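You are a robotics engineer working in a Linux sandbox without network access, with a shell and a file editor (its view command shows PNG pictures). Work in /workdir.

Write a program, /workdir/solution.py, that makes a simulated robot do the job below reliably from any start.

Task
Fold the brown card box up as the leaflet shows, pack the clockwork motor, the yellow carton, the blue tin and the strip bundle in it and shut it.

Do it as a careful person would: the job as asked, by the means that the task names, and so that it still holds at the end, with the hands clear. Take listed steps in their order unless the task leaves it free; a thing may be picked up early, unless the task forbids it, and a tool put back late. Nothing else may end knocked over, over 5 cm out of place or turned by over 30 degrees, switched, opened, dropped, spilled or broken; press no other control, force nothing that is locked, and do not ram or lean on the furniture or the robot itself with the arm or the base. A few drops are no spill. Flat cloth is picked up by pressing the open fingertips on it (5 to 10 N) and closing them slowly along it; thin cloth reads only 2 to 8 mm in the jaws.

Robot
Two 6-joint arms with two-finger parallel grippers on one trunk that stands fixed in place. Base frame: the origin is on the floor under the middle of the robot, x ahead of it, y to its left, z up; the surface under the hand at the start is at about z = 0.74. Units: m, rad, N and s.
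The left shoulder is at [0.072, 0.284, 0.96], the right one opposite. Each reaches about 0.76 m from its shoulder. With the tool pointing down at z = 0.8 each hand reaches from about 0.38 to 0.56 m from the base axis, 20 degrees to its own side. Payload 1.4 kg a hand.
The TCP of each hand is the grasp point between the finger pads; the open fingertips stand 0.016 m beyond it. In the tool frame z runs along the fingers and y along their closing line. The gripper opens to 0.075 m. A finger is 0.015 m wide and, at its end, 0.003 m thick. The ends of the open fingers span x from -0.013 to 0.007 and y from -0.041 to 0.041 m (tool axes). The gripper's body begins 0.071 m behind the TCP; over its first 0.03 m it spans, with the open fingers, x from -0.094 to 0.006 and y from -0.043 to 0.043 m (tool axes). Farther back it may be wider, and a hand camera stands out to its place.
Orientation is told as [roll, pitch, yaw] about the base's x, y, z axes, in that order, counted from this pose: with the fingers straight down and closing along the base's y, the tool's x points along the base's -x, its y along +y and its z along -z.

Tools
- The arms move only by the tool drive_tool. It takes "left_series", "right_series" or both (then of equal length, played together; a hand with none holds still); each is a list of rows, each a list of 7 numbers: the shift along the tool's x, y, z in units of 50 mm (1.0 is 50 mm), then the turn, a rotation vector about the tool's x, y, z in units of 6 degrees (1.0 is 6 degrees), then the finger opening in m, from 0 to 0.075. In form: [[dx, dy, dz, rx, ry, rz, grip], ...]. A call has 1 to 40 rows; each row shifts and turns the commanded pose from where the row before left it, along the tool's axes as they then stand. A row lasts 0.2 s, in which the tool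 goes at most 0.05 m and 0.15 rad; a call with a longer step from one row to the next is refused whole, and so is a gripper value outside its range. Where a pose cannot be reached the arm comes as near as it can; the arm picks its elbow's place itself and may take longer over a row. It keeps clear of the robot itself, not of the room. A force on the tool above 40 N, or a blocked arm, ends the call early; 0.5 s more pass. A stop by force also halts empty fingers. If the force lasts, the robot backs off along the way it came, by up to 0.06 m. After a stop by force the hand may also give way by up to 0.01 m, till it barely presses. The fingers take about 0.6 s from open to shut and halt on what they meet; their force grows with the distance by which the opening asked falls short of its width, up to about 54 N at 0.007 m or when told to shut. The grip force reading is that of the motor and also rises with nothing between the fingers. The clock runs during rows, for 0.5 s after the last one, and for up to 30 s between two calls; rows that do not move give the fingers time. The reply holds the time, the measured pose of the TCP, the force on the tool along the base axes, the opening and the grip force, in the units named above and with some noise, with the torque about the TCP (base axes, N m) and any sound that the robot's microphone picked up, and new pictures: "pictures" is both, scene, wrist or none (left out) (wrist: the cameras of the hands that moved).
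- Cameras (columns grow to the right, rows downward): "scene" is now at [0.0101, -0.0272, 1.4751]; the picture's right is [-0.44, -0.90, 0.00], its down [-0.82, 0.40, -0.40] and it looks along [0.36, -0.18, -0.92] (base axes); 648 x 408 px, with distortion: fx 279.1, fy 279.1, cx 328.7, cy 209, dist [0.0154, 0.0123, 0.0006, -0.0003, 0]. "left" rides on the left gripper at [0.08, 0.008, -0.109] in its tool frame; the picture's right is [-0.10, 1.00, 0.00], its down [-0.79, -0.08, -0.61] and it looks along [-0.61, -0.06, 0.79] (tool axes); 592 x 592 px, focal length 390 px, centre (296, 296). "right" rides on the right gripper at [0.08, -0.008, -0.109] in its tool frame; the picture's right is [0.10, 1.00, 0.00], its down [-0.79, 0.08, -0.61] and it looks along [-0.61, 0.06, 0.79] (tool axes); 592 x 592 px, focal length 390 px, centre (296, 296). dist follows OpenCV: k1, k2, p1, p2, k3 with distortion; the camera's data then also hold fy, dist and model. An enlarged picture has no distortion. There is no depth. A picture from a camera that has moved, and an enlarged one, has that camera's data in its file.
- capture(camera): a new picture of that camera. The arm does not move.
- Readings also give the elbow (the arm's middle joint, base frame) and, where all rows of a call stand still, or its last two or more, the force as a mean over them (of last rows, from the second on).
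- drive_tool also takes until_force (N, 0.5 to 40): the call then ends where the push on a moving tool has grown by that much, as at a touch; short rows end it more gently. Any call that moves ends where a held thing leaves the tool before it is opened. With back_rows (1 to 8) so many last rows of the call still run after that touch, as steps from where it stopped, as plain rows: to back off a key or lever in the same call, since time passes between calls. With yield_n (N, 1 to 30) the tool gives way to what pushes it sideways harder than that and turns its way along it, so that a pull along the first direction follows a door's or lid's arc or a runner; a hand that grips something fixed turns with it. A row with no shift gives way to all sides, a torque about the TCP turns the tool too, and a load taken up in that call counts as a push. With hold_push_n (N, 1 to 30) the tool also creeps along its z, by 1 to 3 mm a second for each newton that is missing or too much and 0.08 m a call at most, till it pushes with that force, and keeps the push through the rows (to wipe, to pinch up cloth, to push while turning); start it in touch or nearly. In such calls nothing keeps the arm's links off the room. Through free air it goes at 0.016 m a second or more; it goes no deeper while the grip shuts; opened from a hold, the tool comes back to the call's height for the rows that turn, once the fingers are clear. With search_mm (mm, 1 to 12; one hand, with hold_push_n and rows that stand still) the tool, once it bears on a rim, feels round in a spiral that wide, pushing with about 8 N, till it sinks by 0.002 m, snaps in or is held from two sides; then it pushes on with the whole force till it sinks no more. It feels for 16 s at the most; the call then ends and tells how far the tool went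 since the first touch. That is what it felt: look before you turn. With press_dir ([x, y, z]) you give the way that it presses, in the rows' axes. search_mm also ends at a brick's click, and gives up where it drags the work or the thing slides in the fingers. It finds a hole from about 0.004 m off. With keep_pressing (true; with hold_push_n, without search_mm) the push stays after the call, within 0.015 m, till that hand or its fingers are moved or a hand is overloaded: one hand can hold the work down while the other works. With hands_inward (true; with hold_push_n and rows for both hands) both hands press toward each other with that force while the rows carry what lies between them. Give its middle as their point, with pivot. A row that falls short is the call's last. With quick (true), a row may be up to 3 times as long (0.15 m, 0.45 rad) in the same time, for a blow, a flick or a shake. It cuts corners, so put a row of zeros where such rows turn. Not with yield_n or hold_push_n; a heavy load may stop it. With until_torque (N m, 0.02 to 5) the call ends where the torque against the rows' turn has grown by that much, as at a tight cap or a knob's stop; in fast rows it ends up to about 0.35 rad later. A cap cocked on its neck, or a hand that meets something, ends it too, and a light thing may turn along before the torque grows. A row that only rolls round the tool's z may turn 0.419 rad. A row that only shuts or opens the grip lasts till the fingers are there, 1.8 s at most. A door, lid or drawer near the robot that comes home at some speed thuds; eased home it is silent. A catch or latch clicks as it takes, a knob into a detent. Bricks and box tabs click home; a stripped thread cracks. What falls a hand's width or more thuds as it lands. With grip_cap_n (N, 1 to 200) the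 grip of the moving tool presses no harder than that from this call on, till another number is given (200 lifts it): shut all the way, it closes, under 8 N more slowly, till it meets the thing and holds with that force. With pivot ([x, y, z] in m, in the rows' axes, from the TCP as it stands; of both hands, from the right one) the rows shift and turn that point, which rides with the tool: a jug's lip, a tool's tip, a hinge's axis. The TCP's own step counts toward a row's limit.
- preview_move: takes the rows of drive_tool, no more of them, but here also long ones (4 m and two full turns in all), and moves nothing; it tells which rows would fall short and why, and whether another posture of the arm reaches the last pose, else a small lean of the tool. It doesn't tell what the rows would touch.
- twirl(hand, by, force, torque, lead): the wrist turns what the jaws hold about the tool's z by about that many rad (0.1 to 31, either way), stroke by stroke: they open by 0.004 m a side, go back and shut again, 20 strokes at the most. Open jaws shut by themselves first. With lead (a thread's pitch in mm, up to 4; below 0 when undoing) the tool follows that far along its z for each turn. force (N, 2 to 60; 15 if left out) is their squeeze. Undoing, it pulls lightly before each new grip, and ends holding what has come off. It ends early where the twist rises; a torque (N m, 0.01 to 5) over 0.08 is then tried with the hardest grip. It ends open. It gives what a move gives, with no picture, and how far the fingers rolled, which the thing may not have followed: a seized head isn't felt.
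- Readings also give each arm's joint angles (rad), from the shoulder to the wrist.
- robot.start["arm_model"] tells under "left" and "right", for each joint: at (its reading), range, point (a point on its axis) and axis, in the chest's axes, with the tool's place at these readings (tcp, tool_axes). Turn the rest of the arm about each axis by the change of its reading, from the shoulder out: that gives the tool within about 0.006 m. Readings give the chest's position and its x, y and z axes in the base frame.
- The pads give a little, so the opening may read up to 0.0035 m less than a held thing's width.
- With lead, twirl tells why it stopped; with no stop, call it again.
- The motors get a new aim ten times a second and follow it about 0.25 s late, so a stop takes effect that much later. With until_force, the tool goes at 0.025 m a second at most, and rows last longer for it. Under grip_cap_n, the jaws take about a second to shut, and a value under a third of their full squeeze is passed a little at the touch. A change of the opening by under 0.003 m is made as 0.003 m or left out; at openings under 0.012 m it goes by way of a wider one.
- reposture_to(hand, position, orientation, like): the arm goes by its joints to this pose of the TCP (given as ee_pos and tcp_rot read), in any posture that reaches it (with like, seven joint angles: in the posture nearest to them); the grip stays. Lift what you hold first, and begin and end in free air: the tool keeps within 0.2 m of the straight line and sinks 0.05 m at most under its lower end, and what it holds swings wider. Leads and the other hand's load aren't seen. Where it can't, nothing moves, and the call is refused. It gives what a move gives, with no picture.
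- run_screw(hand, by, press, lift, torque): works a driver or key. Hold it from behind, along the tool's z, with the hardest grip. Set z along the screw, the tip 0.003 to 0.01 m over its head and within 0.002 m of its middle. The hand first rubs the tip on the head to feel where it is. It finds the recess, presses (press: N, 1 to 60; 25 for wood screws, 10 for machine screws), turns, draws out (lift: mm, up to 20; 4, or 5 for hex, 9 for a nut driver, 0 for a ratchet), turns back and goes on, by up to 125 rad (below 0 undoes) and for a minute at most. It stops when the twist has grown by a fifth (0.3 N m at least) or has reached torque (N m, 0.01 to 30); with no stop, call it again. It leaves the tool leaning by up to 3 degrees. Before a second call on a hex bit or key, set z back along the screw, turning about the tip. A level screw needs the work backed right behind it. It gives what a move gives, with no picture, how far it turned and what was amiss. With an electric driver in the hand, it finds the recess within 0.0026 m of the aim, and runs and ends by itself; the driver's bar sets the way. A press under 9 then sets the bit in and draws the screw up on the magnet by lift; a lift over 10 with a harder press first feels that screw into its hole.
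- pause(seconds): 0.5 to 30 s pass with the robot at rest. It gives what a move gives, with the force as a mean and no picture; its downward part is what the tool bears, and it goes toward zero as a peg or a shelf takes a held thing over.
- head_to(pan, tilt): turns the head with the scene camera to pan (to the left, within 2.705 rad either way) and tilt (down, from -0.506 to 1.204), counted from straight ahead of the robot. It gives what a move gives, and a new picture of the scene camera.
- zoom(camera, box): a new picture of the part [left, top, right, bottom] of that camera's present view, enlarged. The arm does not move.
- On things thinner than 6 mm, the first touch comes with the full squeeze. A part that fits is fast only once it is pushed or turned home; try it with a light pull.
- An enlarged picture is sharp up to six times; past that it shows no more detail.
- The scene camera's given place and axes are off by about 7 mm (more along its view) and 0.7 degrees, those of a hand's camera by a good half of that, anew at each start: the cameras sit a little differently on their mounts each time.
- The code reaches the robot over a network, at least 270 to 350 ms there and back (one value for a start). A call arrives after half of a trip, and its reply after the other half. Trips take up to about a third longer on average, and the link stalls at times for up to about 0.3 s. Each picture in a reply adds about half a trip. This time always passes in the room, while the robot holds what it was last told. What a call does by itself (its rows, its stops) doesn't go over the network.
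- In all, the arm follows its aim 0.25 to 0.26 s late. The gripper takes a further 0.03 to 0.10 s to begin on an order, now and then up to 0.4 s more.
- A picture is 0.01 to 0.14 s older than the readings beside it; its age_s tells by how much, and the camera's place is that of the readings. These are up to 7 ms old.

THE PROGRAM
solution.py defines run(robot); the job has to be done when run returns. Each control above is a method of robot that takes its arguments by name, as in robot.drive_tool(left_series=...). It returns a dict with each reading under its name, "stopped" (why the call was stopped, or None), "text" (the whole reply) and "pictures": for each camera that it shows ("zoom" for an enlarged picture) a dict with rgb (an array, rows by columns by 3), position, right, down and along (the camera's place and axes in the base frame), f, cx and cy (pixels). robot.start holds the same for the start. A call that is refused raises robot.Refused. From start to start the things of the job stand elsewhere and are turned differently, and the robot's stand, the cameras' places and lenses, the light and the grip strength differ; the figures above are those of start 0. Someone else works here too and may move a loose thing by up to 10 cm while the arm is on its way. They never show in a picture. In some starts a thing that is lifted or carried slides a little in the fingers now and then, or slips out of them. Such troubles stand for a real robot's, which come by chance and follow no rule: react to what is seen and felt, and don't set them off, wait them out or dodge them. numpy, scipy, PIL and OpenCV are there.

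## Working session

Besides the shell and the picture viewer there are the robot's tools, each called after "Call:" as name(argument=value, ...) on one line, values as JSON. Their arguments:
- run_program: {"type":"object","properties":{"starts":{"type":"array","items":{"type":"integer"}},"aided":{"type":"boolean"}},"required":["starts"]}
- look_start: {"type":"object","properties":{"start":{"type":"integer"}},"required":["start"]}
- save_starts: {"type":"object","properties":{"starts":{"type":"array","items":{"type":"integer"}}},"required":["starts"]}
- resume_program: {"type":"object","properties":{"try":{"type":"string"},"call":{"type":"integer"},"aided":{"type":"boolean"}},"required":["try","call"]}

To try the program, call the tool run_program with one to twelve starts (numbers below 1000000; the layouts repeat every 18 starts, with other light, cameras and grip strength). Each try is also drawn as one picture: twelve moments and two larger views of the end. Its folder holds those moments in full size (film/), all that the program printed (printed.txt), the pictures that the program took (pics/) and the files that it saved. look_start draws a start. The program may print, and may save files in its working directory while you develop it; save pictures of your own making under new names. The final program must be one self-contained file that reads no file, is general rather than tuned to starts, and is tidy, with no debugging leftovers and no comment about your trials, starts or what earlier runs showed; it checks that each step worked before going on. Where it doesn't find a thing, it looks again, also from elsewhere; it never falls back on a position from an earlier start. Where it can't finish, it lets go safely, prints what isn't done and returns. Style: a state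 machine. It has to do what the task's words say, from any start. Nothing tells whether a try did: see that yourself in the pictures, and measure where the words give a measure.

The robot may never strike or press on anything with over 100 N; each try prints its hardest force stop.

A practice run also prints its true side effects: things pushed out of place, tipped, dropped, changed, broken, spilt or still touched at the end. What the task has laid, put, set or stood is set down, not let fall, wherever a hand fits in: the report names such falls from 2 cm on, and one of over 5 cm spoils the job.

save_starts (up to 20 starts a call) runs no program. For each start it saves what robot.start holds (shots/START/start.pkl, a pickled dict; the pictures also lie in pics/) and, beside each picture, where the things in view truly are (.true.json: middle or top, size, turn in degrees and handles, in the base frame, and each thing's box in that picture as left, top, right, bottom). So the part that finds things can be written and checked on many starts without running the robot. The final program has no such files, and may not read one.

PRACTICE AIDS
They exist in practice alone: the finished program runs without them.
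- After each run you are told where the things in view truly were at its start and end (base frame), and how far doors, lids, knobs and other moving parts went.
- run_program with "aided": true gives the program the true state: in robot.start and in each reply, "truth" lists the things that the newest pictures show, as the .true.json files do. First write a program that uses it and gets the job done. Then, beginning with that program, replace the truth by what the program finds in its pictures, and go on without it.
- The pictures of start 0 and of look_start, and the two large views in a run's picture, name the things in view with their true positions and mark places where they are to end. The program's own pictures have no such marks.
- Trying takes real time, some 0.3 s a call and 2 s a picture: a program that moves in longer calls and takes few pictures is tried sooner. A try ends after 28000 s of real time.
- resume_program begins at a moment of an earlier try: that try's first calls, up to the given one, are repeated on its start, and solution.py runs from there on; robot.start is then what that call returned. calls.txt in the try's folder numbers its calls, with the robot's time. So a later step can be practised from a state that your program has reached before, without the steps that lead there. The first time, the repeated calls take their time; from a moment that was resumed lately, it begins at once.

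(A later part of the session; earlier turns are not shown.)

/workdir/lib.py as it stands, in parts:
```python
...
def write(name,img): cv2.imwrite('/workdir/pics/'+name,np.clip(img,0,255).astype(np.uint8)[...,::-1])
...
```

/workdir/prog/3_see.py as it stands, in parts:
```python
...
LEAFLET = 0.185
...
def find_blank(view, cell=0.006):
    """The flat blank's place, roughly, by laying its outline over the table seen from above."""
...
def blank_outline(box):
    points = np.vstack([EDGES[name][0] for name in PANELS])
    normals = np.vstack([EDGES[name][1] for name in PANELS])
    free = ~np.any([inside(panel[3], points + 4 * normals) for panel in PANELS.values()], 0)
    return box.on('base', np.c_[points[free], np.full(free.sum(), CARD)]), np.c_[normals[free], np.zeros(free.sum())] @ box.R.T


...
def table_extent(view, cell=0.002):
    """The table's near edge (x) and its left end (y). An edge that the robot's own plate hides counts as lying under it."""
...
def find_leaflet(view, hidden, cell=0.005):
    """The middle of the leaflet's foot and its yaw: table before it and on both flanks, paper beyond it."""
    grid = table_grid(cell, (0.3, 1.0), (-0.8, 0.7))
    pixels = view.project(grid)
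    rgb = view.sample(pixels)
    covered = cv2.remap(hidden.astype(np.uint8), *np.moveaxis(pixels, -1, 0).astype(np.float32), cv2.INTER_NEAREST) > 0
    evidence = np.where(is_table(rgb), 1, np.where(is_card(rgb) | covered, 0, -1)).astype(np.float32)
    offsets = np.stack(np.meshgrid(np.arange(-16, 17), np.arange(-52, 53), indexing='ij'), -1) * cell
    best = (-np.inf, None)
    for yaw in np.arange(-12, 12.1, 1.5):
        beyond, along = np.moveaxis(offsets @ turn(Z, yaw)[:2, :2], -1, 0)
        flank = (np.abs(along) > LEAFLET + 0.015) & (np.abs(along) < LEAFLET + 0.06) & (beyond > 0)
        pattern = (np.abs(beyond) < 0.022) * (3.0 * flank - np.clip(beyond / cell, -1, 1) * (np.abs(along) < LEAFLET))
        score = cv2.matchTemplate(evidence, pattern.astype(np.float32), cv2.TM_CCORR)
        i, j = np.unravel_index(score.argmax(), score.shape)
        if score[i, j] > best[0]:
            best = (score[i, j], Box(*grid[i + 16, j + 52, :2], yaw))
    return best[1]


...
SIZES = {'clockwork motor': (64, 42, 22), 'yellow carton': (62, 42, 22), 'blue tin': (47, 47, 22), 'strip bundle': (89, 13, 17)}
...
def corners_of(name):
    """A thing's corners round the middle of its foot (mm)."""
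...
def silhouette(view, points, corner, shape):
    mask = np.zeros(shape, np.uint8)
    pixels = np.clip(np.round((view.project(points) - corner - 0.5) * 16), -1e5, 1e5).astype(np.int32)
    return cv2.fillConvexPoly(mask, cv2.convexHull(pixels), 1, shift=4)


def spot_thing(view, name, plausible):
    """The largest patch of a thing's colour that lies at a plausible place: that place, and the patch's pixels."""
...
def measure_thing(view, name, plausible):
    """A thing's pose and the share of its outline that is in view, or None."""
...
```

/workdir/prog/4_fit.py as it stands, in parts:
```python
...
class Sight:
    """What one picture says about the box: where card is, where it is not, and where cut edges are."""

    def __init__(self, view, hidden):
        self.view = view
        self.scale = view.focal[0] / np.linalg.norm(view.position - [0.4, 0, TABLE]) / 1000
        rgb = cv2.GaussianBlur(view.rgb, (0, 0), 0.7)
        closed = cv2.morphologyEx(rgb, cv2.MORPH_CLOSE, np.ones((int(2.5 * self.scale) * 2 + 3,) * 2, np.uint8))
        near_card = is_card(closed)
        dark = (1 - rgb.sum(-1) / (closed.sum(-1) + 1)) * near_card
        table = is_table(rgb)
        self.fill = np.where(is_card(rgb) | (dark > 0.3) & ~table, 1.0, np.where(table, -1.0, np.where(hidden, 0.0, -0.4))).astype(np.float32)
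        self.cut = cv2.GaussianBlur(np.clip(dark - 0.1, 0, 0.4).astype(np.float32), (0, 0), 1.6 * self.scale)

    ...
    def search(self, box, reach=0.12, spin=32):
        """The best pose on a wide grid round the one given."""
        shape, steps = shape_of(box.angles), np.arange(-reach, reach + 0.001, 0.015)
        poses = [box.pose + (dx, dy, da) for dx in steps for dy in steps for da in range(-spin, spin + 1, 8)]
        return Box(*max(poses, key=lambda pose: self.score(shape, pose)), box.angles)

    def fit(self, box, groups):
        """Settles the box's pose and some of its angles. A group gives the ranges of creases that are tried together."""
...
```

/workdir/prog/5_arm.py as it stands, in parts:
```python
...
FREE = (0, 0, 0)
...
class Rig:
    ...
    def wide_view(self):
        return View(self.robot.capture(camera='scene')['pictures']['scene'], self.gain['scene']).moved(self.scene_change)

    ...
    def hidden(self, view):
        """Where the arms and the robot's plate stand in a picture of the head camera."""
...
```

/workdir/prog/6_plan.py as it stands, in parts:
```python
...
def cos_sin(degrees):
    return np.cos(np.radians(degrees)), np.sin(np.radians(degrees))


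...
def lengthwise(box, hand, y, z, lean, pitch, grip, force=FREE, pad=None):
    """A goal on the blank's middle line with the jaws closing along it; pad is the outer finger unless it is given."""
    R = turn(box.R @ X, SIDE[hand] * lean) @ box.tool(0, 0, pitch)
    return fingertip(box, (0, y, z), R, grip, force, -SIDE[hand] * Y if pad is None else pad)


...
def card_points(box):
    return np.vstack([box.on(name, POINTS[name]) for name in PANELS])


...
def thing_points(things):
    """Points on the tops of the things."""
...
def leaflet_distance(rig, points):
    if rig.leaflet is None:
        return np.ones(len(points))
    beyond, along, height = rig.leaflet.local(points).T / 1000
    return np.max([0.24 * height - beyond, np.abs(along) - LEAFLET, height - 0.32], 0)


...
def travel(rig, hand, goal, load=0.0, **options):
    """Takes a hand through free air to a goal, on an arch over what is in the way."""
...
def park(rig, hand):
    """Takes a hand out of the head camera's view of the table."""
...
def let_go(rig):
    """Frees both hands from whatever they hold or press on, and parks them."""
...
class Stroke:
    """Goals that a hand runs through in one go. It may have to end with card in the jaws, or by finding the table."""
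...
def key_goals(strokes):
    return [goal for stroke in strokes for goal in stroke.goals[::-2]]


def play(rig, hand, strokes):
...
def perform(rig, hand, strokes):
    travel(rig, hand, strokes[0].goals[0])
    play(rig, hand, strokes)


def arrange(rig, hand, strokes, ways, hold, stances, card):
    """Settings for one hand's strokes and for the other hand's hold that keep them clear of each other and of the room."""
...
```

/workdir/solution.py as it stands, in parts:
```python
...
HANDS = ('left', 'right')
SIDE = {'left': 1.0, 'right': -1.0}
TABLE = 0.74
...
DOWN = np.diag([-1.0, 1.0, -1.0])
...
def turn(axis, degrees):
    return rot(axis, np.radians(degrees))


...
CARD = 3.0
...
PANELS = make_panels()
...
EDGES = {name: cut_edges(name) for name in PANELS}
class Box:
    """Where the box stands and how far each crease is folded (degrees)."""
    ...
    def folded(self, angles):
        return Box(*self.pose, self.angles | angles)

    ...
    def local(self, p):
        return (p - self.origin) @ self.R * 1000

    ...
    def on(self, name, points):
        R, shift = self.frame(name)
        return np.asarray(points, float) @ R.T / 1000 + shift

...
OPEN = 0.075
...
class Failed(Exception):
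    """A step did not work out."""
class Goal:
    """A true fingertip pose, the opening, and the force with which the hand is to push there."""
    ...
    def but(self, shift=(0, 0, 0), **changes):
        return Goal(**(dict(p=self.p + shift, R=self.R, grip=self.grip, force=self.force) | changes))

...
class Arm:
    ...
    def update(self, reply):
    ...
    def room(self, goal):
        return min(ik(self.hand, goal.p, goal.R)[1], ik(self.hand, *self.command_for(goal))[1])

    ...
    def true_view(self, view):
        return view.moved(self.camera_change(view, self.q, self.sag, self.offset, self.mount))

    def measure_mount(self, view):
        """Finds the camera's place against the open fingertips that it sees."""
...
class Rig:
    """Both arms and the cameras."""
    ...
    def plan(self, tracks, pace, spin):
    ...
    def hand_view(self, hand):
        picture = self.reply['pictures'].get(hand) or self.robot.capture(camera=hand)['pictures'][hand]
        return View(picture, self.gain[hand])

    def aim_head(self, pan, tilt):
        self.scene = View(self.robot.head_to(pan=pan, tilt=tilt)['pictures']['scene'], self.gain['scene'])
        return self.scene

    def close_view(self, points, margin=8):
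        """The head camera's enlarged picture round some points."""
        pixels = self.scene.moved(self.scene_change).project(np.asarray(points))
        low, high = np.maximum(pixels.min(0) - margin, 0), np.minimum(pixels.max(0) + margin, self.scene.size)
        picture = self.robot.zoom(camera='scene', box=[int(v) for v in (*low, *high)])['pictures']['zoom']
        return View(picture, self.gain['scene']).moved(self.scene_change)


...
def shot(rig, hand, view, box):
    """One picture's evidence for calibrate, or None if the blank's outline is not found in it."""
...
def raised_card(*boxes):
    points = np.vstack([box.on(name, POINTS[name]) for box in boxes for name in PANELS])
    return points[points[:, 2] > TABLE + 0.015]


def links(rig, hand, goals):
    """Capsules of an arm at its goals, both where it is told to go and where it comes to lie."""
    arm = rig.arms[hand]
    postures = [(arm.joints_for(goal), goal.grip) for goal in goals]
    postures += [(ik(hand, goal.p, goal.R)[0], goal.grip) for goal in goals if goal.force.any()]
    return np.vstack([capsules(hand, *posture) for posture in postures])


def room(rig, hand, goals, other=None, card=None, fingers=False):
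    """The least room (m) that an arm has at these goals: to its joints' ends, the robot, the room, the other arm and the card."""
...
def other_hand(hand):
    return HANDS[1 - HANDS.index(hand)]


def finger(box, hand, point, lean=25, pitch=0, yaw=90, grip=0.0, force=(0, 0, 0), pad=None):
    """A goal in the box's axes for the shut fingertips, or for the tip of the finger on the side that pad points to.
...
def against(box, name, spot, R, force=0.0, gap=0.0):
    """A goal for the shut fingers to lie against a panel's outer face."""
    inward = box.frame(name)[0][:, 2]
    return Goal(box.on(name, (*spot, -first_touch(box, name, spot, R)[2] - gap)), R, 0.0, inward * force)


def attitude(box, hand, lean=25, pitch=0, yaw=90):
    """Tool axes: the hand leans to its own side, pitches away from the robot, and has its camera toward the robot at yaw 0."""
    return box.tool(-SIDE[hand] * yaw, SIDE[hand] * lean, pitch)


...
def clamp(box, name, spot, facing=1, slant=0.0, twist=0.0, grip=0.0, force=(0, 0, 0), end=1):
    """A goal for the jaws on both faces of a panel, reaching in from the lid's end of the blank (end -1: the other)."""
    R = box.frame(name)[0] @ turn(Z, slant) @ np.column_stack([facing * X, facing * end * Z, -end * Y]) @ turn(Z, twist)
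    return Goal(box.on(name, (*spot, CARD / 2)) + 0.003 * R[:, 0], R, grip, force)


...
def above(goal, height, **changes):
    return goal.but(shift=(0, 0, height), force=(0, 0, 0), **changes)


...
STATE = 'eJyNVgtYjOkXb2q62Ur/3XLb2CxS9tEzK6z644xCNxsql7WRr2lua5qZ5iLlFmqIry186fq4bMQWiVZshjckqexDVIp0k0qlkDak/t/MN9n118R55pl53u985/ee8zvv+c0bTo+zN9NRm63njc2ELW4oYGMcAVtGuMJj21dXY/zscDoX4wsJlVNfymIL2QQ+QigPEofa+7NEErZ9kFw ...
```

```bash
cd /workdir && cat > prog/7_steps.py <<'EOF'
# ---------------------------------------------------------------- looking

SURVEY = ((90, 70, 0, 10, 0.23, 32), (110, 90, 30, 0, 0.3, 20), (100, 45, 20, 20, 0.33, 20), (90, 0, 25, 10, 0.3, 20),
          (120, 10, -5, 20, 0.28, 20), (30, 30, 10, 10, 0.23, 32))


def sight_of(rig, box, margin=0):
    corners = [box.at(x, y, z) for x in (-155 - margin, 155 + margin) for y in (-205 - margin, 340 + margin) for z in (0, 60)]
    view = rig.close_view(np.vstack([corners, card_points(box)]), 3)
    return Sight(view, rig.hidden(view), rig.leaflet)


def look(rig, *groups):
    """Measures the box's pose and the given creases; looks round wider if it is not where it was."""
    sight = sight_of(rig, rig.box)
    box = sight.fit(rig.box, groups)
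    if sight.misfit(box) > 0.06:
        moved = sight_of(rig, rig.box, 130).search(rig.box)
        other = sight_of(rig, moved, 15)
        moved = other.fit(moved, groups)
        if other.misfit(moved) < sight.misfit(box):
            sight, box = other, moved
        if sight.misfit(box) > 0.25:
            raise Failed('the box cannot be made out')
    rig.box = box
    return box.angles


def check_unmoved(rig):
    sight = sight_of(rig, rig.box)
    if sight.misfit(rig.box) > 0.1:
        raise Failed('the box has moved')


def looking_at(rig, hand, target, yaw, lean, pitch, distance, off_axis):
    """A pose near the one given from which the hand's camera has target this far off the fingers' direction, or None."""
    c, s = cos_sin(off_axis)
    other = links(rig, other_hand(hand), [rig.arms[other_hand(hand)].goal])

    def goal(*change):
        R = attitude(AHEAD, hand, *np.add((lean, pitch, yaw), change))
        return Goal(target - R @ ([0.08, 0, -0.125] + distance * np.array([-s, 0, c])), R, OPEN)

    def space(*change):
        return min(room(rig, hand, [goal(*change)], other, raised_card(rig.box)), goal(*change).p[2] - TABLE - 0.04)

    change = choose(space, (0, 10, -10, 20), (0, 10, -10, 20, -20, 30, -30), (0, 20, -20, 40, -40))
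    return goal(*change) if space(*change) > 0.008 else None


def on_table(rig, place):
    beyond, along, _ = rig.leaflet.local(place) / 1000
    on_leaflet = beyond > 0.02 and abs(along) < LEAFLET + 0.5 * beyond
    return not on_leaflet and rig.edge - 0.02 < place[0] < 0.85 and -0.8 < place[1] < rig.wall + 0.05


def survey(rig):
    """Finds the blank, the table, the leaflet and the things, and calibrates cameras and arms on the blank's outline."""
    first = rig.scene
    for hand in HANDS:
        park(rig, hand)
    for pan in (-0.1, -0.35, 0.15):
        rig.aim_head(pan, 1.1)
        box = find_blank(rig.scene)
        view = box and rig.close_view(blank_outline(box)[0])
        shots = [box and shot(rig, None, view, box)]
        if shots[0]:
            break
    else:
        raise Failed('the flat blank is not in view')
    rig.box = box = calibrate(rig, box, shots)
    shots = [shot(rig, None, view, box)]
    rig.leaflet = find_leaflet(rig.scene.moved(rig.scene_change), rig.hidden(rig.scene))
    for hand, arm in rig.arms.items():
        mounts = []
        for along, *pose in SURVEY:
            goal = looking_at(rig, hand, box.at(0, 70 - SIDE[hand] * along, 0), *pose)
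            if goal is not None:
                travel(rig, hand, goal)
                view = rig.hand_view(hand)
                mounts.append(arm.measure_mount(view))
                shots.append(shot(rig, hand, view, box))
        arm.mount[:3] = np.mean([mount for mount in mounts if mount is not None] or [np.zeros(3)], 0)
        park(rig, hand)
    shots = [found for found in shots if found]
    rig.box = calibrate(rig, box, shots)
    check_unmoved(rig)
    if min(sum(found[0] == hand for found in shots) for hand in HANDS) < 2:
        raise Failed('a hand camera saw too little of the blank')
    scene = rig.scene.moved(rig.scene_change)
    rig.leaflet = find_leaflet(scene, rig.hidden(scene))
    rig.edge, end = table_extent(scene)
    rig.wall = max(rig.wall, end)
    for name in SIZES:
        found = [measure_thing(view, name, partial(on_table, rig)) for view in (scene, first)]
        if any(found):
            rig.things[name] = max(filter(None, found), key=lambda sighting: sighting[1])[0]


# ---------------------------------------------------------------- holding and shifting the box

RIM = np.vstack([np.c_[EDGES[name][0][::3], np.zeros(len(EDGES[name][0][::3]))] for name in PANELS])
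FINGER_ROOM = np.array([(0, -215, 0), (0, -250, 0), (0, 350, 0), (0, 385, 0), (165, 20, 0), (-165, -25, 0)])
STANCES = ((25, 15, 35, 5, 45), (0, 10, -10, 20, -20, 30), (90, 70, 110, 50, 130))


def table_edge(rig, box):
    """How far the table reaches toward the robot from the middle of the base, across the near side (mm)."""
    return box.local(np.array([rig.edge, box.at(150, 20, 0)[1], TABLE]))[0]


def awkwardness(rig, box, things):
    """How badly a place suits the folding. A flat blank also needs room for the finger that first lifts its near edge."""
    flat = rig.box.angles['near'] < 40
    x, y, yaw = box.pose
    rim, edge = box.on('base', RIM), table_edge(rig, box)
    leaflet = 1000 * leaflet_distance(rig, rim).min()
    gaps = [1000 * things.query(points[:, :2], distance_upper_bound=0.03)[0].min() for points in (rim, box.on('base', FINGER_ROOM))]
    shortfalls = [(6, (372 if flat else 345) - 1000 * x), (2, 1000 * x - 460), (6, 6 - leaflet), (0.3 if flat else 2, 28 - leaflet),
                  (3, 100 - edge), (3 * flat, min(edge - 124, 178 - edge)), (2, 12 - gaps[0]), (0.7, 25 - gaps[1])]
    return 200 * abs(x - 0.41) + 100 * abs(y + 0.01) + 2 * abs(yaw - 180) + sum(weight * max(short, 0) for weight, short in shortfalls)


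def slide(rig, target, push=8.0):
    """Draws the blank over the table with a fingertip of each hand."""
    start, tracks = rig.box, {}
    for hand, y in (('left', -45), ('right', 200)):
        way = (target.at(0, y, 0) - start.at(0, y, 0))
        pull = 0.5 * push * way / (np.linalg.norm(way) + 0.005)

        def track(*stance):
            steps = [finger(Box(*(start.pose + t * (target.pose - start.pose))), hand, (0, y, CARD), *stance, force=(0, 0, -push))
                     for t in np.linspace(0, 1, 5)]
            return steps[:1] + [goal.but(force=goal.force + pull) for goal in steps]

        other = links(rig, 'left', tracks['left'][::5]) if tracks else None
        tracks[hand] = track(*choose(lambda *stance: room(rig, hand, track(*stance)[::5], other, raised_card(start)), *STANCES))
    for hand in HANDS:
        perform(rig, hand, [Stroke(above(tracks[hand][0], 0.09), above(tracks[hand][0], 0.02))])
    check_unmoved(rig)
    rig.move(tracks, pace=0.012, rest=1)
    rig.move({hand: [Goal(arm.p + height * Z, arm.goal.R) for height in (0.003, 0.09)] for hand, arm in rig.arms.items()}, pace=0.02)
    rig.box = Box(*(start.pose + 0.85 * (target.pose - start.pose)), start.angles)
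    for hand in HANDS:
        park(rig, hand)
    look(rig)


def place_blank(rig, slack):
    things = cKDTree(thing_points(rig.things)[:, :2])
    places = [Box(x, y, yaw) for x in np.arange(0.345, 0.475, 0.005) for y in np.arange(-0.13, 0.12, 0.02) for yaw in (175, 180, 185)]
    target = min(places, key=lambda place: awkwardness(rig, place, things))
    for _ in range(6):
        if awkwardness(rig, rig.box, things) < awkwardness(rig, target, things) + slack:
            return
        slide(rig, target)


def hold_down(rig, hand, goal):
    perform(rig, hand, [Stroke(above(goal, 0.09), above(goal, 0.015))])
    check_unmoved(rig)
    rig.move({hand: [above(goal, 0.004), goal]}, pace=0.02)


def lift_off(rig, hand):
    goal = rig.arms[hand].goal
    rig.move({hand: [above(goal, 0.005), above(goal, 0.09)]})
    park(rig, hand)


def work_on_base(rig, strokes, ways, *shapes, brace=0.0):
    """The left hand does its strokes while the right one presses the base down. The shapes are those the card goes through."""
    def hold(x, y, *stance):
        return finger(rig.box, 'right', (x, y, CARD), *stance, force=(0, 0, -17))

    card = raised_card(rig.box, *map(rig.box.folded, shapes))
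    way, stance = arrange(rig, 'left', strokes, ways, hold, ((-15, 0, 15), (45, 60, 30), (30, 20, 40, 10), *STANCES[1:]), card)
    hold_down(rig, 'right', hold(*stance))
    rig.move({'right': [hold(*stance).but(force=rig.box.R @ [brace, 0, -17])]})
    perform(rig, 'left', strokes(*way))
    rig.box = rig.box.folded(shapes[-1])
    park(rig, 'left')
    lift_off(rig, 'right')


def on_front_wall(box, pitch=15, lean=0, z=22, grip=0.0, force=FREE):
    R = attitude(box, 'left', lean, pitch, 0)
    return Goal(box.at(10, -78.2, z) + 0.003 * R[:, 0], R, grip, box.R @ np.array(force, float))


def grasp_front_wall(rig, pitch):
    grasp = partial(on_front_wall, rig.box, pitch)
    perform(rig, 'left', [Stroke(grasp(z=110, grip=0.05), grasp(z=75, grip=0.05))])
    check_unmoved(rig)
    play(rig, 'left', [Stroke(grasp(grip=0.05)), Stroke(grasp(grip=0.014), grasp(), rest=2, grips=True)])


def release_front_wall(rig):
    goal = rig.arms['left'].goal.but(force=FREE)
    rig.move({'left': [goal, goal.but(grip=0.035), goal.but(grip=0.035), above(goal, 0.08, grip=0.035)]}, pace=0.025)
    park(rig, 'left')


def work_on_tray(rig, strokes, ways, shape):
    """The right hand does its strokes while the left one holds the tray down by its front wall."""
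    def hold(pitch):
        return on_front_wall(rig.box, pitch, force=(0, 0, -16))

    way, stance = arrange(rig, 'right', strokes, ways, hold, ((15, 25, 5, 35, -5),), NOTHING)
    grasp_front_wall(rig, *stance)
    rig.move({'left': [hold(*stance)]}, rest=1)
    look(rig)
    perform(rig, 'right', strokes(*way))
    rig.box = rig.box.folded(shape)
    park(rig, 'right')
    release_front_wall(rig)


# ---------------------------------------------------------------- folding the tray


def raise_near_side(rig):
    """Tips the blank up about its far crease, which starts that crease; then grips the near side and folds it in the air."""
    place_blank(rig, 14)
    box = rig.box
    overhangs = table_edge(rig, box) < 145

    def rim(lean, x, z, pitch=8, grip=0.04, force=FREE):
        return finger(box, 'right', (x, 20, z), lean, pitch, 90, grip, force, X)

    def lift(lean, grip, tilt, pitch, depth, push, bears=True):
        (c, s), (along, sideways) = cos_sin(tilt), cos_sin(pitch)
        force = push * np.array([-c, 0, -s]) + bears * min(1.5, 0.07 * tilt + 0.3) * np.array([-s, 0, c])
        return rim(lean, -91.5 + 238 * c - depth * sideways, 238 * s - depth * along, pitch, grip, force)

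    def grasp(lean, tilt, fold, grip=0.0, up=23, force=FREE):
        (c, s), (along, rise) = cos_sin(tilt), cos_sin(tilt + fold)
        point = (-91.5 + 183 * c + up * along, 20, 1.5 + 183 * s + up * rise)
        return finger(box, 'right', point, lean, 90 - tilt - fold, 90, grip, force)

    def tip_up(lean):
        low, drag, scoop = -8 if overhangs else -2.5, partial(lift, lean, 0.04), partial(lift, lean - 3, 0.06)
        return [Stroke(rim(lean, 156, 80), rim(lean, 156, 10)),
                Stroke(rim(lean, 156, 0), lands=not overhangs),
                Stroke(rim(lean, 156, low), rim(lean, 141, low), rim(lean, 145, low, force=(-6, 0, -1)), pace=0.006),
                Stroke(*[drag(tilt, 8, 0, min(11, 7 + tilt / 6)) for tilt in (4, 9, 15, 22, 30, 36)], pace=0.015),
                Stroke(*[drag(tilt, 8, 0, 4, False) for tilt in (30, 20)], rim(lean, 150, 60, 10), rim(lean, 160, 30, 12, 0.06), pace=0.022),
                Stroke(*[rim(lean, x, low + 1.5, 12, 0.06, (-push, 0, 0)) for x, push in ((156, 0), (141, 0), (143, 4))], pace=0.01),
                Stroke(*[scoop(*k) for k in ((8, 25, 5, 4), (15, 45, 10, 4), (22, 50, 28, 1), (32, 52, 30, 0), (42, 48, 32, 0), (55, 35, 32, 0))],
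                       pace=0.015),
                Stroke(lift(lean - 3, 0.0, 55, 35, 32, 0), rest=2, grips=True)]

    def fold(lean):
        at = partial(grasp, lean)
        return [Stroke(*[at(*k, force=(0, 0, -2)) for k in ((25, 45), (8, 75), (0, 100), (0, 120), (0, 129))], pace=0.025, rest=5),
                Stroke(at(0, 110), at(0, 80), at(0, 80, 0.03), at(0, 80, 0.03, 80), pace=0.025)]

    def hold(y, *stance):
        return finger(box, 'left', (-120, y, CARD), *stance, force=(0, 0, -15))

    crease = box.at(-91.5, 0, 0)
    tipped = (card_points(box) - crease) @ turn(box.R @ Y, -52).T + crease
    way, stance = arrange(rig, 'right', tip_up, ((28, 35, 22, 42),), hold, ((0, -20, 20), STANCES[0], (10, 0, 20, 30), STANCES[2]),
                          tipped[tipped[:, 2] > TABLE + 0.05])
    hold_down(rig, 'left', hold(*stance))
    rig.move({'left': [hold(*stance).but(force=box.R @ [2, 0, -15])]})
    perform(rig, 'right', tip_up(*way))
    lean, = choose(lambda lean: room(rig, 'right', key_goals(fold(lean))), (25, 35, 45))
    rig.move({'left': [above(hold(*stance), 0.005), above(hold(*stance), 0.07).but(shift=box.R @ [0, -0.07, 0])],
              'right': [grasp(way[0], 50, 6), grasp(lean, 42, 15)]})
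    park(rig, 'left')
    play(rig, 'right', fold(lean))
    rig.box = box.folded({'near': 68, 'far': 26})
    park(rig, 'right')


def side_push(box, side, y, turns, angle, force=0.0, gap=0.0):
    return against(box.folded({side: angle}), side, (134 if side == 'near' else -134, y), attitude(box, 'left', *turns), force, gap)


def crease_side(rig, side):
    """Presses a side far past upright and keeps it there, so that it springs back to upright."""
    place_blank(rig, 40)
    box, start = rig.box, rig.box.angles[side]

    def strokes(y, lean, pitch, yaw):
        push = partial(side_push, box, side, y, (lean, pitch, yaw))

        def shove(angle, gap=0):
            (c, s), (along, sideways), (ahead, up) = cos_sin(angle), cos_sin(pitch + 7), cos_sin(min(90 - angle, 20))
            point = (-94.5 - 55.3 * c - 1.5 * s - 14 * sideways - gap, y, max(1.5 + 55.3 * s - 1.5 * c - 14 * along, 3))
            force = min(5.5, 0.2 * (angle - start)) * np.array([ahead, 0, up]) / (ahead * s + up * c)
            return finger(box, 'left', point, lean, pitch, yaw, force=force)

        if side == 'far' and start < 55:
            first, rise = shove(start, 10), [shove(angle) for angle in np.linspace(start, 90, 7)] + [push(120, 5)]
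        else:
            first, rise = push(start - 8, gap=10), [push(angle, (angle - start) / 20) for angle in np.linspace(start, 130, 4)]
        return [Stroke(above(first, 0.07), first), Stroke(*rise, pace=0.015),
                Stroke(push(135, 4), push(142, 10), push(152, 15), pace=0.012, rest=20),
                Stroke(push(135, 3), push(110), push(80, gap=10), above(push(80, gap=10), 0.06), pace=0.025)]

    pitches = (5, 10, 15, 20, 25) if side == 'far' else (15, 25, 5, -5)
    ears = {side + ' front ear': -18, side + ' back ear': -18}
    work_on_base(rig, strokes, ((-25, -40), (30, 20, 40), pitches, (90, 105, 75)), {side: 140}, ears | {side: 87}, brace=-3 * (side == 'far'))


def right_side(rig, side):
    """Brings a side upright again that the folding of its ear has pushed outward."""
    box = rig.box

    def strokes(y, *turns):
        push = partial(side_push, box, side, y, turns)
        return [Stroke(above(push(72, gap=10), 0.06), push(72, gap=10)), Stroke(push(82), push(97, 3), pace=0.012, rest=3),
                Stroke(push(85, gap=10), above(push(85, gap=10), 0.06), pace=0.025)]

    work_on_base(rig, strokes, ((-25, -40), (30, 20, 40), (15, 25, 5, -5), (90, 105, 75)), {side: 87})


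def ear_strokes(box, hand, ear, spot, start, *turns):
    """Pushes an ear round, low down so that its side stays upright, and keeps it far past square."""
    def push(angle, force=None, gap=0):
        force = np.clip(0.08 * (angle - start), 0, 1.5) if force is None else force
        return against(box.folded({ear: angle}), ear, spot, attitude(box, hand, *turns), force, gap)

    return [Stroke(above(push(start, gap=14), 0.08), push(start, gap=14)),
            Stroke(*map(push, np.linspace(start, 152, 10)), pace=0.015, rest=20),
            Stroke(push(120, 0.5), push(95, 0), push(78, 0, 6), above(push(78, 0, 6), 0.08), pace=0.025)]


def fold_front_ear(rig, side):
    box, ear = rig.box, side + ' front ear'
    start = -25 if box.angles[ear] < 15 else box.angles[ear] - 15
    yaws = (90, 110, 70) if side == 'near' else (0, 20, -20)
    strokes = partial(ear_strokes, box, 'left', ear, (102 if side == 'near' else -102, -127), start)
    work_on_base(rig, strokes, ((45, 35, 55), (10, 20, 0), yaws), {ear: 85})


def raise_front_wall(rig):
    """Drags the front edge up till its creases give, scoops it, and stands the wall up."""
    box = rig.box

    def strokes(pitch):
        def at(y, z, lean, grip, force=FREE):
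            return lengthwise(box, 'left', y, z, lean, pitch, grip, force)

        def rim(y, z, lean=8, force=FREE):
            return lengthwise(box, 'left', y, z, lean, pitch - 15, 0.04, force)

        def drag(angle, lean, push, bears=True):
            c, s = cos_sin(angle)
            force = push * np.array([0, c, -s]) + bears * min(2.5, 0.15 * angle + 0.3) * np.array([0, s, c])
            return rim(-81.5 - 115 * c, 115 * s, lean, force)

        def chain(front, top, grip=0.0, push=0, depth=28):
            _, y, z = box.local(box.folded({'front': front, 'top': top, 'inner': 0}).on('inner', (0, -197 + depth, CARD / 2)))
            c, s = cos_sin(front)
            return at(y, z, 90 - front - top, grip, (0, push * s, push * c))

        return [Stroke(rim(-207, 90), rim(-207, 10)), Stroke(rim(-207, 0), lands=True),
                Stroke(rim(-207, -2), rim(-191, -2.5), rim(-195, -2.5, force=(0, 6, -1)), pace=0.006),
                Stroke(*[drag(angle, 8 - angle / 5, min(9, 7 + angle / 8)) for angle in (4, 9, 15, 22, 32)], pace=0.01, rest=2),
                Stroke(drag(20, 4, 4, False), drag(10, 4, 1, False), rim(-210, 20), at(-215, 20, 45, 0.05), at(-210, 1, 45, 0.05), pace=0.025),
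                Stroke(at(-192, 1, 45, 0.05), at(-180, 6, 48, 0.05), at(-168, 16, 48, 0.05), chain(0, 45, 0.05), chain(0, 45),
                       pace=0.01, rest=2, grips=True),
                Stroke(*[chain(front, top, 0, push) for front, top, push in ((15, 40, 4), (35, 35, 4), (60, 30, 3), (80, 25, 2), (87, 25, 2))],
                       pace=0.015),
                Stroke(chain(70, 25), chain(55, 25, 0.04), chain(55, 25, 0.04, depth=-25), pace=0.015)]

    work_on_base(rig, strokes, ((15, 25, 35),), {'front': 90, 'top': 25}, {'front': 46, 'top': 18, 'inner': 0})


def lock_front_wall(rig):
    """Rolls the inner wall over the ears, pinches it flat against the front wall and presses its tabs into their slots."""
    box = rig.box
    _, out, up = box.local(box.on('inner', (0, -197, 0)))

    def strokes(pitch, yaw):
        def at(y, z, lean, grip, force=FREE):
            return lengthwise(box, 'left', y, z, lean, pitch, grip, force, Y)

        def press(z, force=0):
            return finger(box, 'left', (0, -76.5, z), 0, pitch - 15, yaw, force=(0, 0, -force))

        roll = ((-120, 90, 20, 0.06, (0, 1, 0)), (-85, 95, 15, 0.06, (0, 2, 0)), (-58, 86, 10, 0.06, (0, 2, -1)), (-44, 70, 5, 0.06, (0, 0, -3)),
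                (-42, 56, 5, 0.06, (0, -1, -4)), (-43, 42, 0, 0.06, (0, -2, -5)), (-48, 30, 0, 0.055, (0, -3, -5)))
        pinch = ((-56, 16, 0, 0.04, (0, 0, -3)), (-62, 10, 0, 0.028, (0, 0, -1)), (-66, 6, 0, 0.021), (-70, 4, 0, 0.015))
        return [Stroke(at(out - 25, up + 40, 25, 0.06), at(out - 15, up - 14, 25, 0.06)),
                *[Stroke(at(*k), pace=0.012, rest=1) for k in roll], *[Stroke(at(*k), pace=0.012, rest=2) for k in pinch],
                Stroke(at(-76, 4, 0, 0.0), pace=0.012, rest=4, grips=True),
                Stroke(at(-63, 26, 0, 0.03), at(-63, 100, 0, 0.03), pace=0.02), Stroke(press(100), press(70), pace=0.03),
                Stroke(press(58, 4), press(58, 12), press(58, 30), pace=0.012, rest=4), Stroke(press(60), press(100))]

    locked = {crease: 90 for crease in ('front', 'top', 'inner', 'near', 'far', 'near front ear', 'far front ear')}
    work_on_base(rig, strokes, ((15, 25, 35), (90, 60)), locked)


def fold_back_ear(rig, side):
    """One open finger keeps the back wall flat while the other nudges the ear over it; then the ear is pushed round."""
    s, ear = 1 if side == 'near' else -1, side + ' back ear'
    start = rig.box.angles[ear]

    def strokes(slant, *turns):
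        def nudge(x, y, z=CARD, push=0.0, press=0.0):
            return finger(rig.box, 'right', (s * x, y, z), slant, -11 * s, 90, 0.045, (-s * push, 0, -press), -s * X)

        over = [Stroke(nudge(82, 122, 90), nudge(82, 122, 12)),
                Stroke(*[nudge(x, 122, push=push, press=3.5) for x, push in ((82, 0), (60, 2.5), (40, 3.5))], pace=0.012),
                Stroke(nudge(8, 110, 8, 2), pace=0.012, rest=4), Stroke(nudge(45, 124, 12), nudge(45, 124, 85))]
        return over * int(start < 25) + ear_strokes(rig.box, 'right', ear, (s * 106, 125), max(5, start - 15), *turns)

    work_on_tray(rig, strokes, ((40, 30, 48), (45, 35, 55), (10, 20, 0), (90, 120, 60, 30, 0)), {ear: 92})


def on_flap(box, slant, back, lid, flap, grip=0.0, depth=18, push=0.0):
    c, s = cos_sin(back + lid)
    return clamp(box.folded({'back': back, 'lid': lid, 'flap': flap}), 'flap', (0, 336 - depth), 1, slant, grip, (0, push * c, push * s))


def raise_back_wall(rig):
    """Drags the lid's end up till the creases give, scoops it, and creases the back wall and the lid by it."""
    def strokes(pitch):
        def at(y, z, lean):
            return lengthwise(rig.box, 'right', y, z, lean, pitch, 0.05)

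        def rim(y, z, force=FREE):
            return lengthwise(rig.box, 'right', y, z, 8, pitch - 15, 0.04, force)

        def drag(angle, push, bears=True):
            c, s = cos_sin(angle)
            return rim(81.5 + 252 * c, 252 * s, push * np.array([0, -c, -s]) + bears * min(1.5, 0.1 * angle + 0.3) * np.array([0, -s, c]))

        chain = partial(on_flap, rig.box, -pitch, depth=28)
        return [Stroke(rim(346, 90), rim(346, 10)), Stroke(rim(346, 0), lands=True),
                Stroke(rim(346, -2), rim(330, -2.5), rim(334, -2.5, (0, -4, -1)), pace=0.006),
                Stroke(*[drag(angle, min(7, 5 + angle / 10)) for angle in (4, 9, 15, 22, 30, 38)], pace=0.012, rest=4),
                Stroke(drag(25, 3, False), drag(15, 1, False), rim(355, 60), at(355, 20, 45), at(350, 1, 45), pace=0.025),
                Stroke(at(332, 1, 45), at(320, 8, 48), at(308, 25, 50), at(290, 70, 52), chain(25, 12, 0, 0.05), chain(25, 12, 0),
                       pace=0.015, rest=2, grips=True),
                Stroke(chain(40, 8, 0, push=2), chain(55, 4, 0, push=3), chain(70, 0, 0, push=3), chain(88, -4, -12, push=2), pace=0.02, rest=15),
                Stroke(chain(65, 20, 0), chain(45, 45, 0), chain(25, 65, 0), pace=0.02, rest=15),
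                Stroke(chain(32, 45, 0), chain(32, 32, 0, 0.05), chain(32, 32, 0, 0.05, depth=-25), pace=0.025)]

    work_on_tray(rig, strokes, ((15, 25, 35),), {'back': 28, 'lid': 27})


# ---------------------------------------------------------------- folding the lid


def wing_strokes(box, side, slant, twist, end_slope):
    """Grips a wing from the lid's end and rolls the hand about its crease."""
    s, wing, slope = 1 if side == 'near' else -1, side + ' wing', box.angles['back'] + box.angles['lid']
    start = box.angles[wing] * (box.angles[wing] > 25)

    def grasp(angle, depth=19, grip=0.0, rise=None):
        rise = (end_slope - slope) * (angle - start) / (150 - start) if rise is None else rise
        return clamp(box.folded({wing: angle, 'back': box.angles['back'] + rise}), wing, (s * 114, 272 - depth), -s, -s * slant, grip)

    first = max(start, twist)
    return [Stroke(*[grasp(start, depth, 0.06).but(R=grasp(first).R) for depth in (-35, 19)], pace=0.02),
            Stroke(grasp(first), rest=2, grips=True), Stroke(*map(grasp, np.linspace(first, 150, 7)[1:]), pace=0.02, rest=20),
            Stroke(grasp(120), grasp(95), grasp(92, 19, 0.04, 0), grasp(92, -30, 0.04, 0), pace=0.02)]


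def flap_strokes(box, slant):
    """Folds the flap only so far that it springs back short of square: its push on the front wall keeps the lid shut."""
    chain, now = partial(on_flap, box, slant), [box.angles[crease] for crease in ('back', 'lid', 'flap')]
    return [Stroke(chain(*now, 0.06, -30), chain(*now, 0.06), pace=0.02), Stroke(chain(*now), rest=2, grips=True),
            Stroke(*[chain(*k) for k in ((20, 20, 30), (14, 12, 65), (8, 5, 100), (2, 0, 135)) if k[2] > now[2]], pace=0.02, rest=18),
            Stroke(chain(4, 4, 100), chain(8, 8, 80), chain(8, 8, 78, 0.05), chain(8, 8, 78, 0.05, -40), pace=0.02)]


def lid_push(box, pitch, yaw, back, lid, along, lean, force=0.0):
    return against(box.folded({'back': back, 'lid': lid}), 'lid', (0, 136.7 + along), attitude(box, 'right', lean, pitch, yaw), force)


def lid_strokes(box, pitch, yaw):
    """Gets under the lid and pushes it over till its flap hangs above the front wall."""
    under = [finger(box, 'right', (0, y, z), 50, pitch, yaw) for y, z in ((335, 120), (320, 8), (275, 8))]
    rise = ((20, 10, 115, 50), (40, 10, 110, 50), (62, 10, 90, 50), (80, 10, 70, 45, 1), (90, 12, 60, 40, 1.5), (90, 30, 70, 38, 1.5))
    return [Stroke(*under[:2]), Stroke(under[2], *[lid_push(box, pitch, yaw, *k) for k in rise], pace=0.02),
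            *[Stroke(lid_push(box, pitch, yaw, *k), pace=0.015, rest=1) for k in ((90, 48, 85, 32, 2.5), (90, 62, 95, 25, 3))]]


def turn_tray(rig):
    """Takes the tray by its front wall to where the right hand reaches both wings, the flap and the back of the lid."""
    things = thing_points(rig.things)
    tree = cKDTree(things)

    def space(*pose):
        box = Box(*pose, rig.box.angles | {'back': 28, 'lid': 27})
        card = np.vstack([card_points(box), card_points(box.folded({'back': 2, 'lid': 0, 'near wing': 85, 'far wing': 85}))])
        work = wing_strokes(box, 'near', 8, 30, 55) + wing_strokes(box, 'far', 8, 0, 55) + flap_strokes(box, -15) + lid_strokes(box, 22, 0)
        return min(leaflet_distance(rig, card).min(), tree.query(card)[0].min(), box.origin[0] - rig.edge - 0.06,
                   room(rig, 'left', [on_front_wall(box, 25), finger(box, 'left', (0, -100, 3), 45, 12, 0)], avoid=things),
                   room(rig, 'right', key_goals(work)[::2], avoid=things - 0.01 * Z))

    target = np.array(choose(space, (0.43, 0.41, 0.45, 0.39, 0.37), (0.035, 0.0, 0.07, -0.035, -0.07, 0.1, -0.1), (160, 170, 150, 180)))
    for _ in range(3):
        start = rig.box
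        if (np.abs(start.pose - target) < (0.01, 0.015, 4)).all():
            return
        way = [Box(*(start.pose + t * (target - start.pose)), start.angles) for t in np.linspace(0, 1, 5)]
        pitch, = choose(lambda pitch: room(rig, 'left', [on_front_wall(box, pitch) for box in way[::2]]), (15, 25, 5, 35))
        grasp_front_wall(rig, pitch)
        rig.move({'left': [on_front_wall(box, pitch) for box in way]}, pace=0.02, spin=0.05, rest=1)
        rig.box = way[-1]
        release_front_wall(rig)
        look(rig)


def fold_wing(rig, side):
    def strokes(*way):
        return wing_strokes(rig.box, side, *way)

    work_on_tray(rig, strokes, ((8, 20, 35), (0, 15, 30), (55, 70, 40)), {side + ' wing': 85})


def fold_flap(rig):
    work_on_tray(rig, lambda slant: flap_strokes(rig.box, slant), ((-15, -25, -5, -35),), {'back': 25, 'lid': 10, 'flap': 76})


def shut_lid(rig):
    """The right hand pushes the lid over; the left one backs the tray up, then tucks the flap in behind the front wall."""
    box = rig.box

    def left(pitch, y, z, force=FREE, lean=45):
        return finger(box, 'left', (0, y, z), lean, pitch, 0, force=force)

    way, stance = arrange(rig, 'right', partial(lid_strokes, box), ((12, 22, 32), (0, 25, 50)),
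                          lambda pitch: left(pitch, -95, 0, (0, 0, -12)), ((12, 22, 2, 32),), NOTHING)
    left, push = partial(left, *stance), partial(lid_push, box, *way, 90)
    perform(rig, 'left', [Stroke(left(-102, 90), left(-102, 12))])
    check_unmoved(rig)
    rig.move({'left': [left(-86, 6), left(-86, 0, (0, 0, -12))]}, pace=0.015)
    perform(rig, 'right', lid_strokes(box, *way))
    rig.move({'left': [left(-86, 4), left(-105, 30), left(-105, 68), left(-108, 104), left(-90, 103)]}, pace=0.02)
    rig.move({'left': [left(-76, 95, (0, 0.5, 0)), left(-66, 88, (0, 1.5, 0))]}, pace=0.01, rest=1)
    for lid, y, z in ((71, -67, 76), (79, -72, 68)):
        rig.move({'left': [left(y, z, (0, 1.5, 0))], 'right': [push(lid, 95, 22, 3.5)]}, pace=0.01, rest=1)
    rig.move({'left': [left(-90, 80), left(-170, 130, lean=20)], 'right': [push(81, 95, 22, 3.5), push(90, 95, 22, 6)]}, pace=0.015, rest=20)
    rig.box = box.folded({'back': 90, 'lid': 90, 'flap': 88})
    lift_off(rig, 'right')
    park(rig, 'left')
    rig.robot.pause(seconds=4)


# ---------------------------------------------------------------- packing

SQUEEZE = {'clockwork motor': 20, 'yellow carton': 9, 'blue tin': 14, 'strip bundle': 12}
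CORNERS = ((-1, 1), (-1, -1), (1, 1), (1, -1))


def in_tray(rig, thing):
    return bool((np.abs(rig.box.local(thing.origin)[:2]) < (85, 75)).all())


def head_sighting(rig, name):
    found = spot_thing(rig.wide_view(), name, partial(on_table, rig))
    view = found and rig.close_view([found[0] + (x, y, 0) for x in (-0.08, 0.08) for y in (-0.08, 0.08)])
    return found and measure_thing(view, name, partial(on_table, rig))


def find_thing(rig, name):
    """Looks for a thing with the head camera, then again with each arm elsewhere, then with the hands' cameras."""
    found = head_sighting(rig, name)
    for hand in HANDS:
        if not found:
            travel(rig, hand, Goal((0.33, 0.06 * SIDE[hand], 1.03), attitude(AHEAD, hand, 0, 15, 0), OPEN))
            found = head_sighting(rig, name)
            park(rig, hand)
    for hand in HANDS:
        for x, y in ((0.3, 0.45), (0.3, 0.2), (0.45, 0.1), (0.6, 0.2), (0.55, 0.5)):
            goal = not found and looking_at(rig, hand, np.array([x, SIDE[hand] * y, TABLE]), 20, 10, 0, 0.38, 42)
            if goal:
                travel(rig, hand, goal)
                found = measure_thing(rig.arms[hand].true_view(rig.hand_view(hand)), name, partial(on_table, rig))
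        park(rig, hand)
    if not found:
        raise Failed(f'the {name} is not to be seen')
    rig.things[name] = found[0]
    return found[0]


def grasp_of(name, thing, spin, pitch, lean, floor=0.0):
    """A goal for the jaws round a thing, opened 5 mm a side."""
    length, width, height = SIZES[name]
    R = thing.R @ turn(Z, spin) @ turn(Y, pitch) @ turn(X, lean) @ DOWN
    tip = 4 + 7 * abs(cos_sin(pitch)[1])
    p = thing.at(0, 0, floor + height / 2) + R[:, 2] * (height / 2 - tip) / 1000 / -R[2, 2] + 0.003 * R[:, 0]
    return Goal(p, R, min(((length if spin % 180 == 90 else width) + 10) / 1000, OPEN))


def places_in_tray(rig, name):
    """Poses for a thing in the free corners of the tray, clear of where the wings and the flap come down."""
    taken = {tuple(np.sign(rig.box.local(thing.origin)[:2] - (0, 4))) for other, thing in rig.things.items() if other != name and in_tray(rig, thing)}
    for corner in [corner for corner in CORNERS if corner not in taken]:
        for yaw in range(0, 360, 15):
            half = np.abs(corners_of(name) @ turn(Z, yaw).T).max(0)[:2]
            if (half < (39, 36)).all():
                x, y = corner * np.minimum(half + 10, (78, 68) - half) + (0, 4)
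                yield Box(*rig.box.at(x, y, 0)[:2], rig.box.pose[2] + yaw)


def plan_packing(rig, hand, name, thing):
    """A way to hold the thing and a place for it in the tray, such that the arm has room at both."""
    length, width, _ = SIZES[name]
    avoid = np.vstack([raised_card(rig.box), thing_points({other: pose for other, pose in rig.things.items() if other != name})])
    spins = range(0, 360, 30) if length == width else (0, 180, 90, 270)[:2 + 2 * (length < 66)]

    def space(goal, enough):
        return min(room(rig, hand, [goal, above(goal, 0.08)], avoid=avoid), enough) - enough

    holds = [(spin, pitch, lean) for spin in spins for pitch in range(-48, 49, 8) for lean in (0, 8, -8)]
    merits = {hold: space(grasp_of(name, thing, *hold).but(grip=OPEN), 0.012) - 1e-4 * abs(hold[1]) - 4e-4 * abs(hold[2])
              - 0.006 * (length != width and hold[0] % 180 == 90) for hold in holds}
    places, best = list(places_in_tray(rig, name)), (-np.inf,)
    for hold in sorted(holds, key=merits.get, reverse=True)[:14]:
        if merits[hold] > best[0] + 0.001:
            merit, place = max(((space(grasp_of(name, place, *hold, CARD), 0.01), place) for place in places), key=lambda pair: pair[0])
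            best = max(best, (merits[hold] + merit, hold, place), key=lambda plan: plan[0])
    return best[1:]


def set_down(rig, hand, goal):
    """Lowers what the hand holds till it stands, and only then opens."""
    shut = goal.but(grip=0.0)
    travel(rig, hand, above(shut, 0.085), load=0.035)
    rig.move({hand: [above(shut, 0.012)]}, pace=0.02, carrying=True)
    rig.move({hand: [shut.but(shift=-0.002 * Z, force=-Z)]}, pace=0.008, rest=1, carrying=True)
    if rig.arms[hand].p[2] > goal.p[2] + 0.03:
        rig.move({hand: [above(shut, 0.085)]}, carrying=True)
        raise Failed('the thing has met something on its way down')
    rig.move({hand: [goal]}, rest=3, grip_cap_n=200)
    rig.move({hand: [above(goal, 0.09)]}, pace=0.025)


def pack(rig, name):
    thing, arm = rig.things[name], rig.arms['left' if rig.things[name].origin[1] > -0.03 else 'right']
    hand = arm.hand
    for _ in range(4):
        hold, place = plan_packing(rig, hand, name, thing)
        travel(rig, hand, above(grasp_of(name, thing, *hold), 0.07, grip=OPEN), rest=1)
        found = measure_thing(arm.true_view(rig.hand_view(hand)), name, lambda spot: np.linalg.norm(spot - thing.origin) < 0.15)
        if found is None:
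            raise Failed(f'the {name} is no longer there')
        turned = ((found[0].pose[2] - thing.pose[2] + 90) % 180 - 90) * (SIZES[name][0] != SIZES[name][1])
        settled = np.linalg.norm(found[0].origin - thing.origin) < 0.015 and abs(turned) < 12
        rig.things[name] = thing = Box(*found[0].pose[:2], thing.pose[2] + turned)
        if settled:
            break
    take = grasp_of(name, thing, *hold)
    rig.move({hand: [above(take, 0.035, grip=OPEN), take.but(grip=OPEN)]}, pace=0.015, rest=1)
    if arm.p[2] > take.p[2] + 0.011:
        raise Failed(f'a finger has landed on the {name}')
    rig.move({hand: [take.but(grip=0.0)]}, rest=6, grip_cap_n=SQUEEZE[name])
    try:
        rig.move({hand: [above(take, 0.07, grip=0.0)]}, pace=0.02, carrying=True)
        if arm.opening < 0.005:
            raise Failed(f'the jaws did not get the {name}')
        set_down(rig, hand, grasp_of(name, place, *hold, CARD))
    except Failed:
        rig.move({hand: [arm.goal.but(grip=0.0)]}, rest=3)
        if arm.opening > 0.005:
            set_down(rig, hand, take)
        raise
    park(rig, hand)


EOF
cat > prog/8_run.py <<'EOF'
# ---------------------------------------------------------------- the state machine

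State = namedtuple('State', 'reached act then')
MOST_TRIES = 5
SIDE_RANGE, EAR_RANGE, LID_RANGES = (60, 98), (-30, 120), {'back': (0, 92), 'lid': (-6, 92)}


def folded_to(crease, least, *groups):
    """A check that a crease stands at this angle or more. It asks a little less after each completed try."""
    return lambda rig, tries: look(rig, *groups)[crease] >= least - 4 * max(tries - 1, 0)


def done_once(rig, tries):
    if rig.box is not None:
        look(rig)
    return tries > 0


def front_is_locked(rig, tries):
    angles = look(rig, {'front': (0, 92), 'top': (0, 95)}, {'inner': (-5, 105)})
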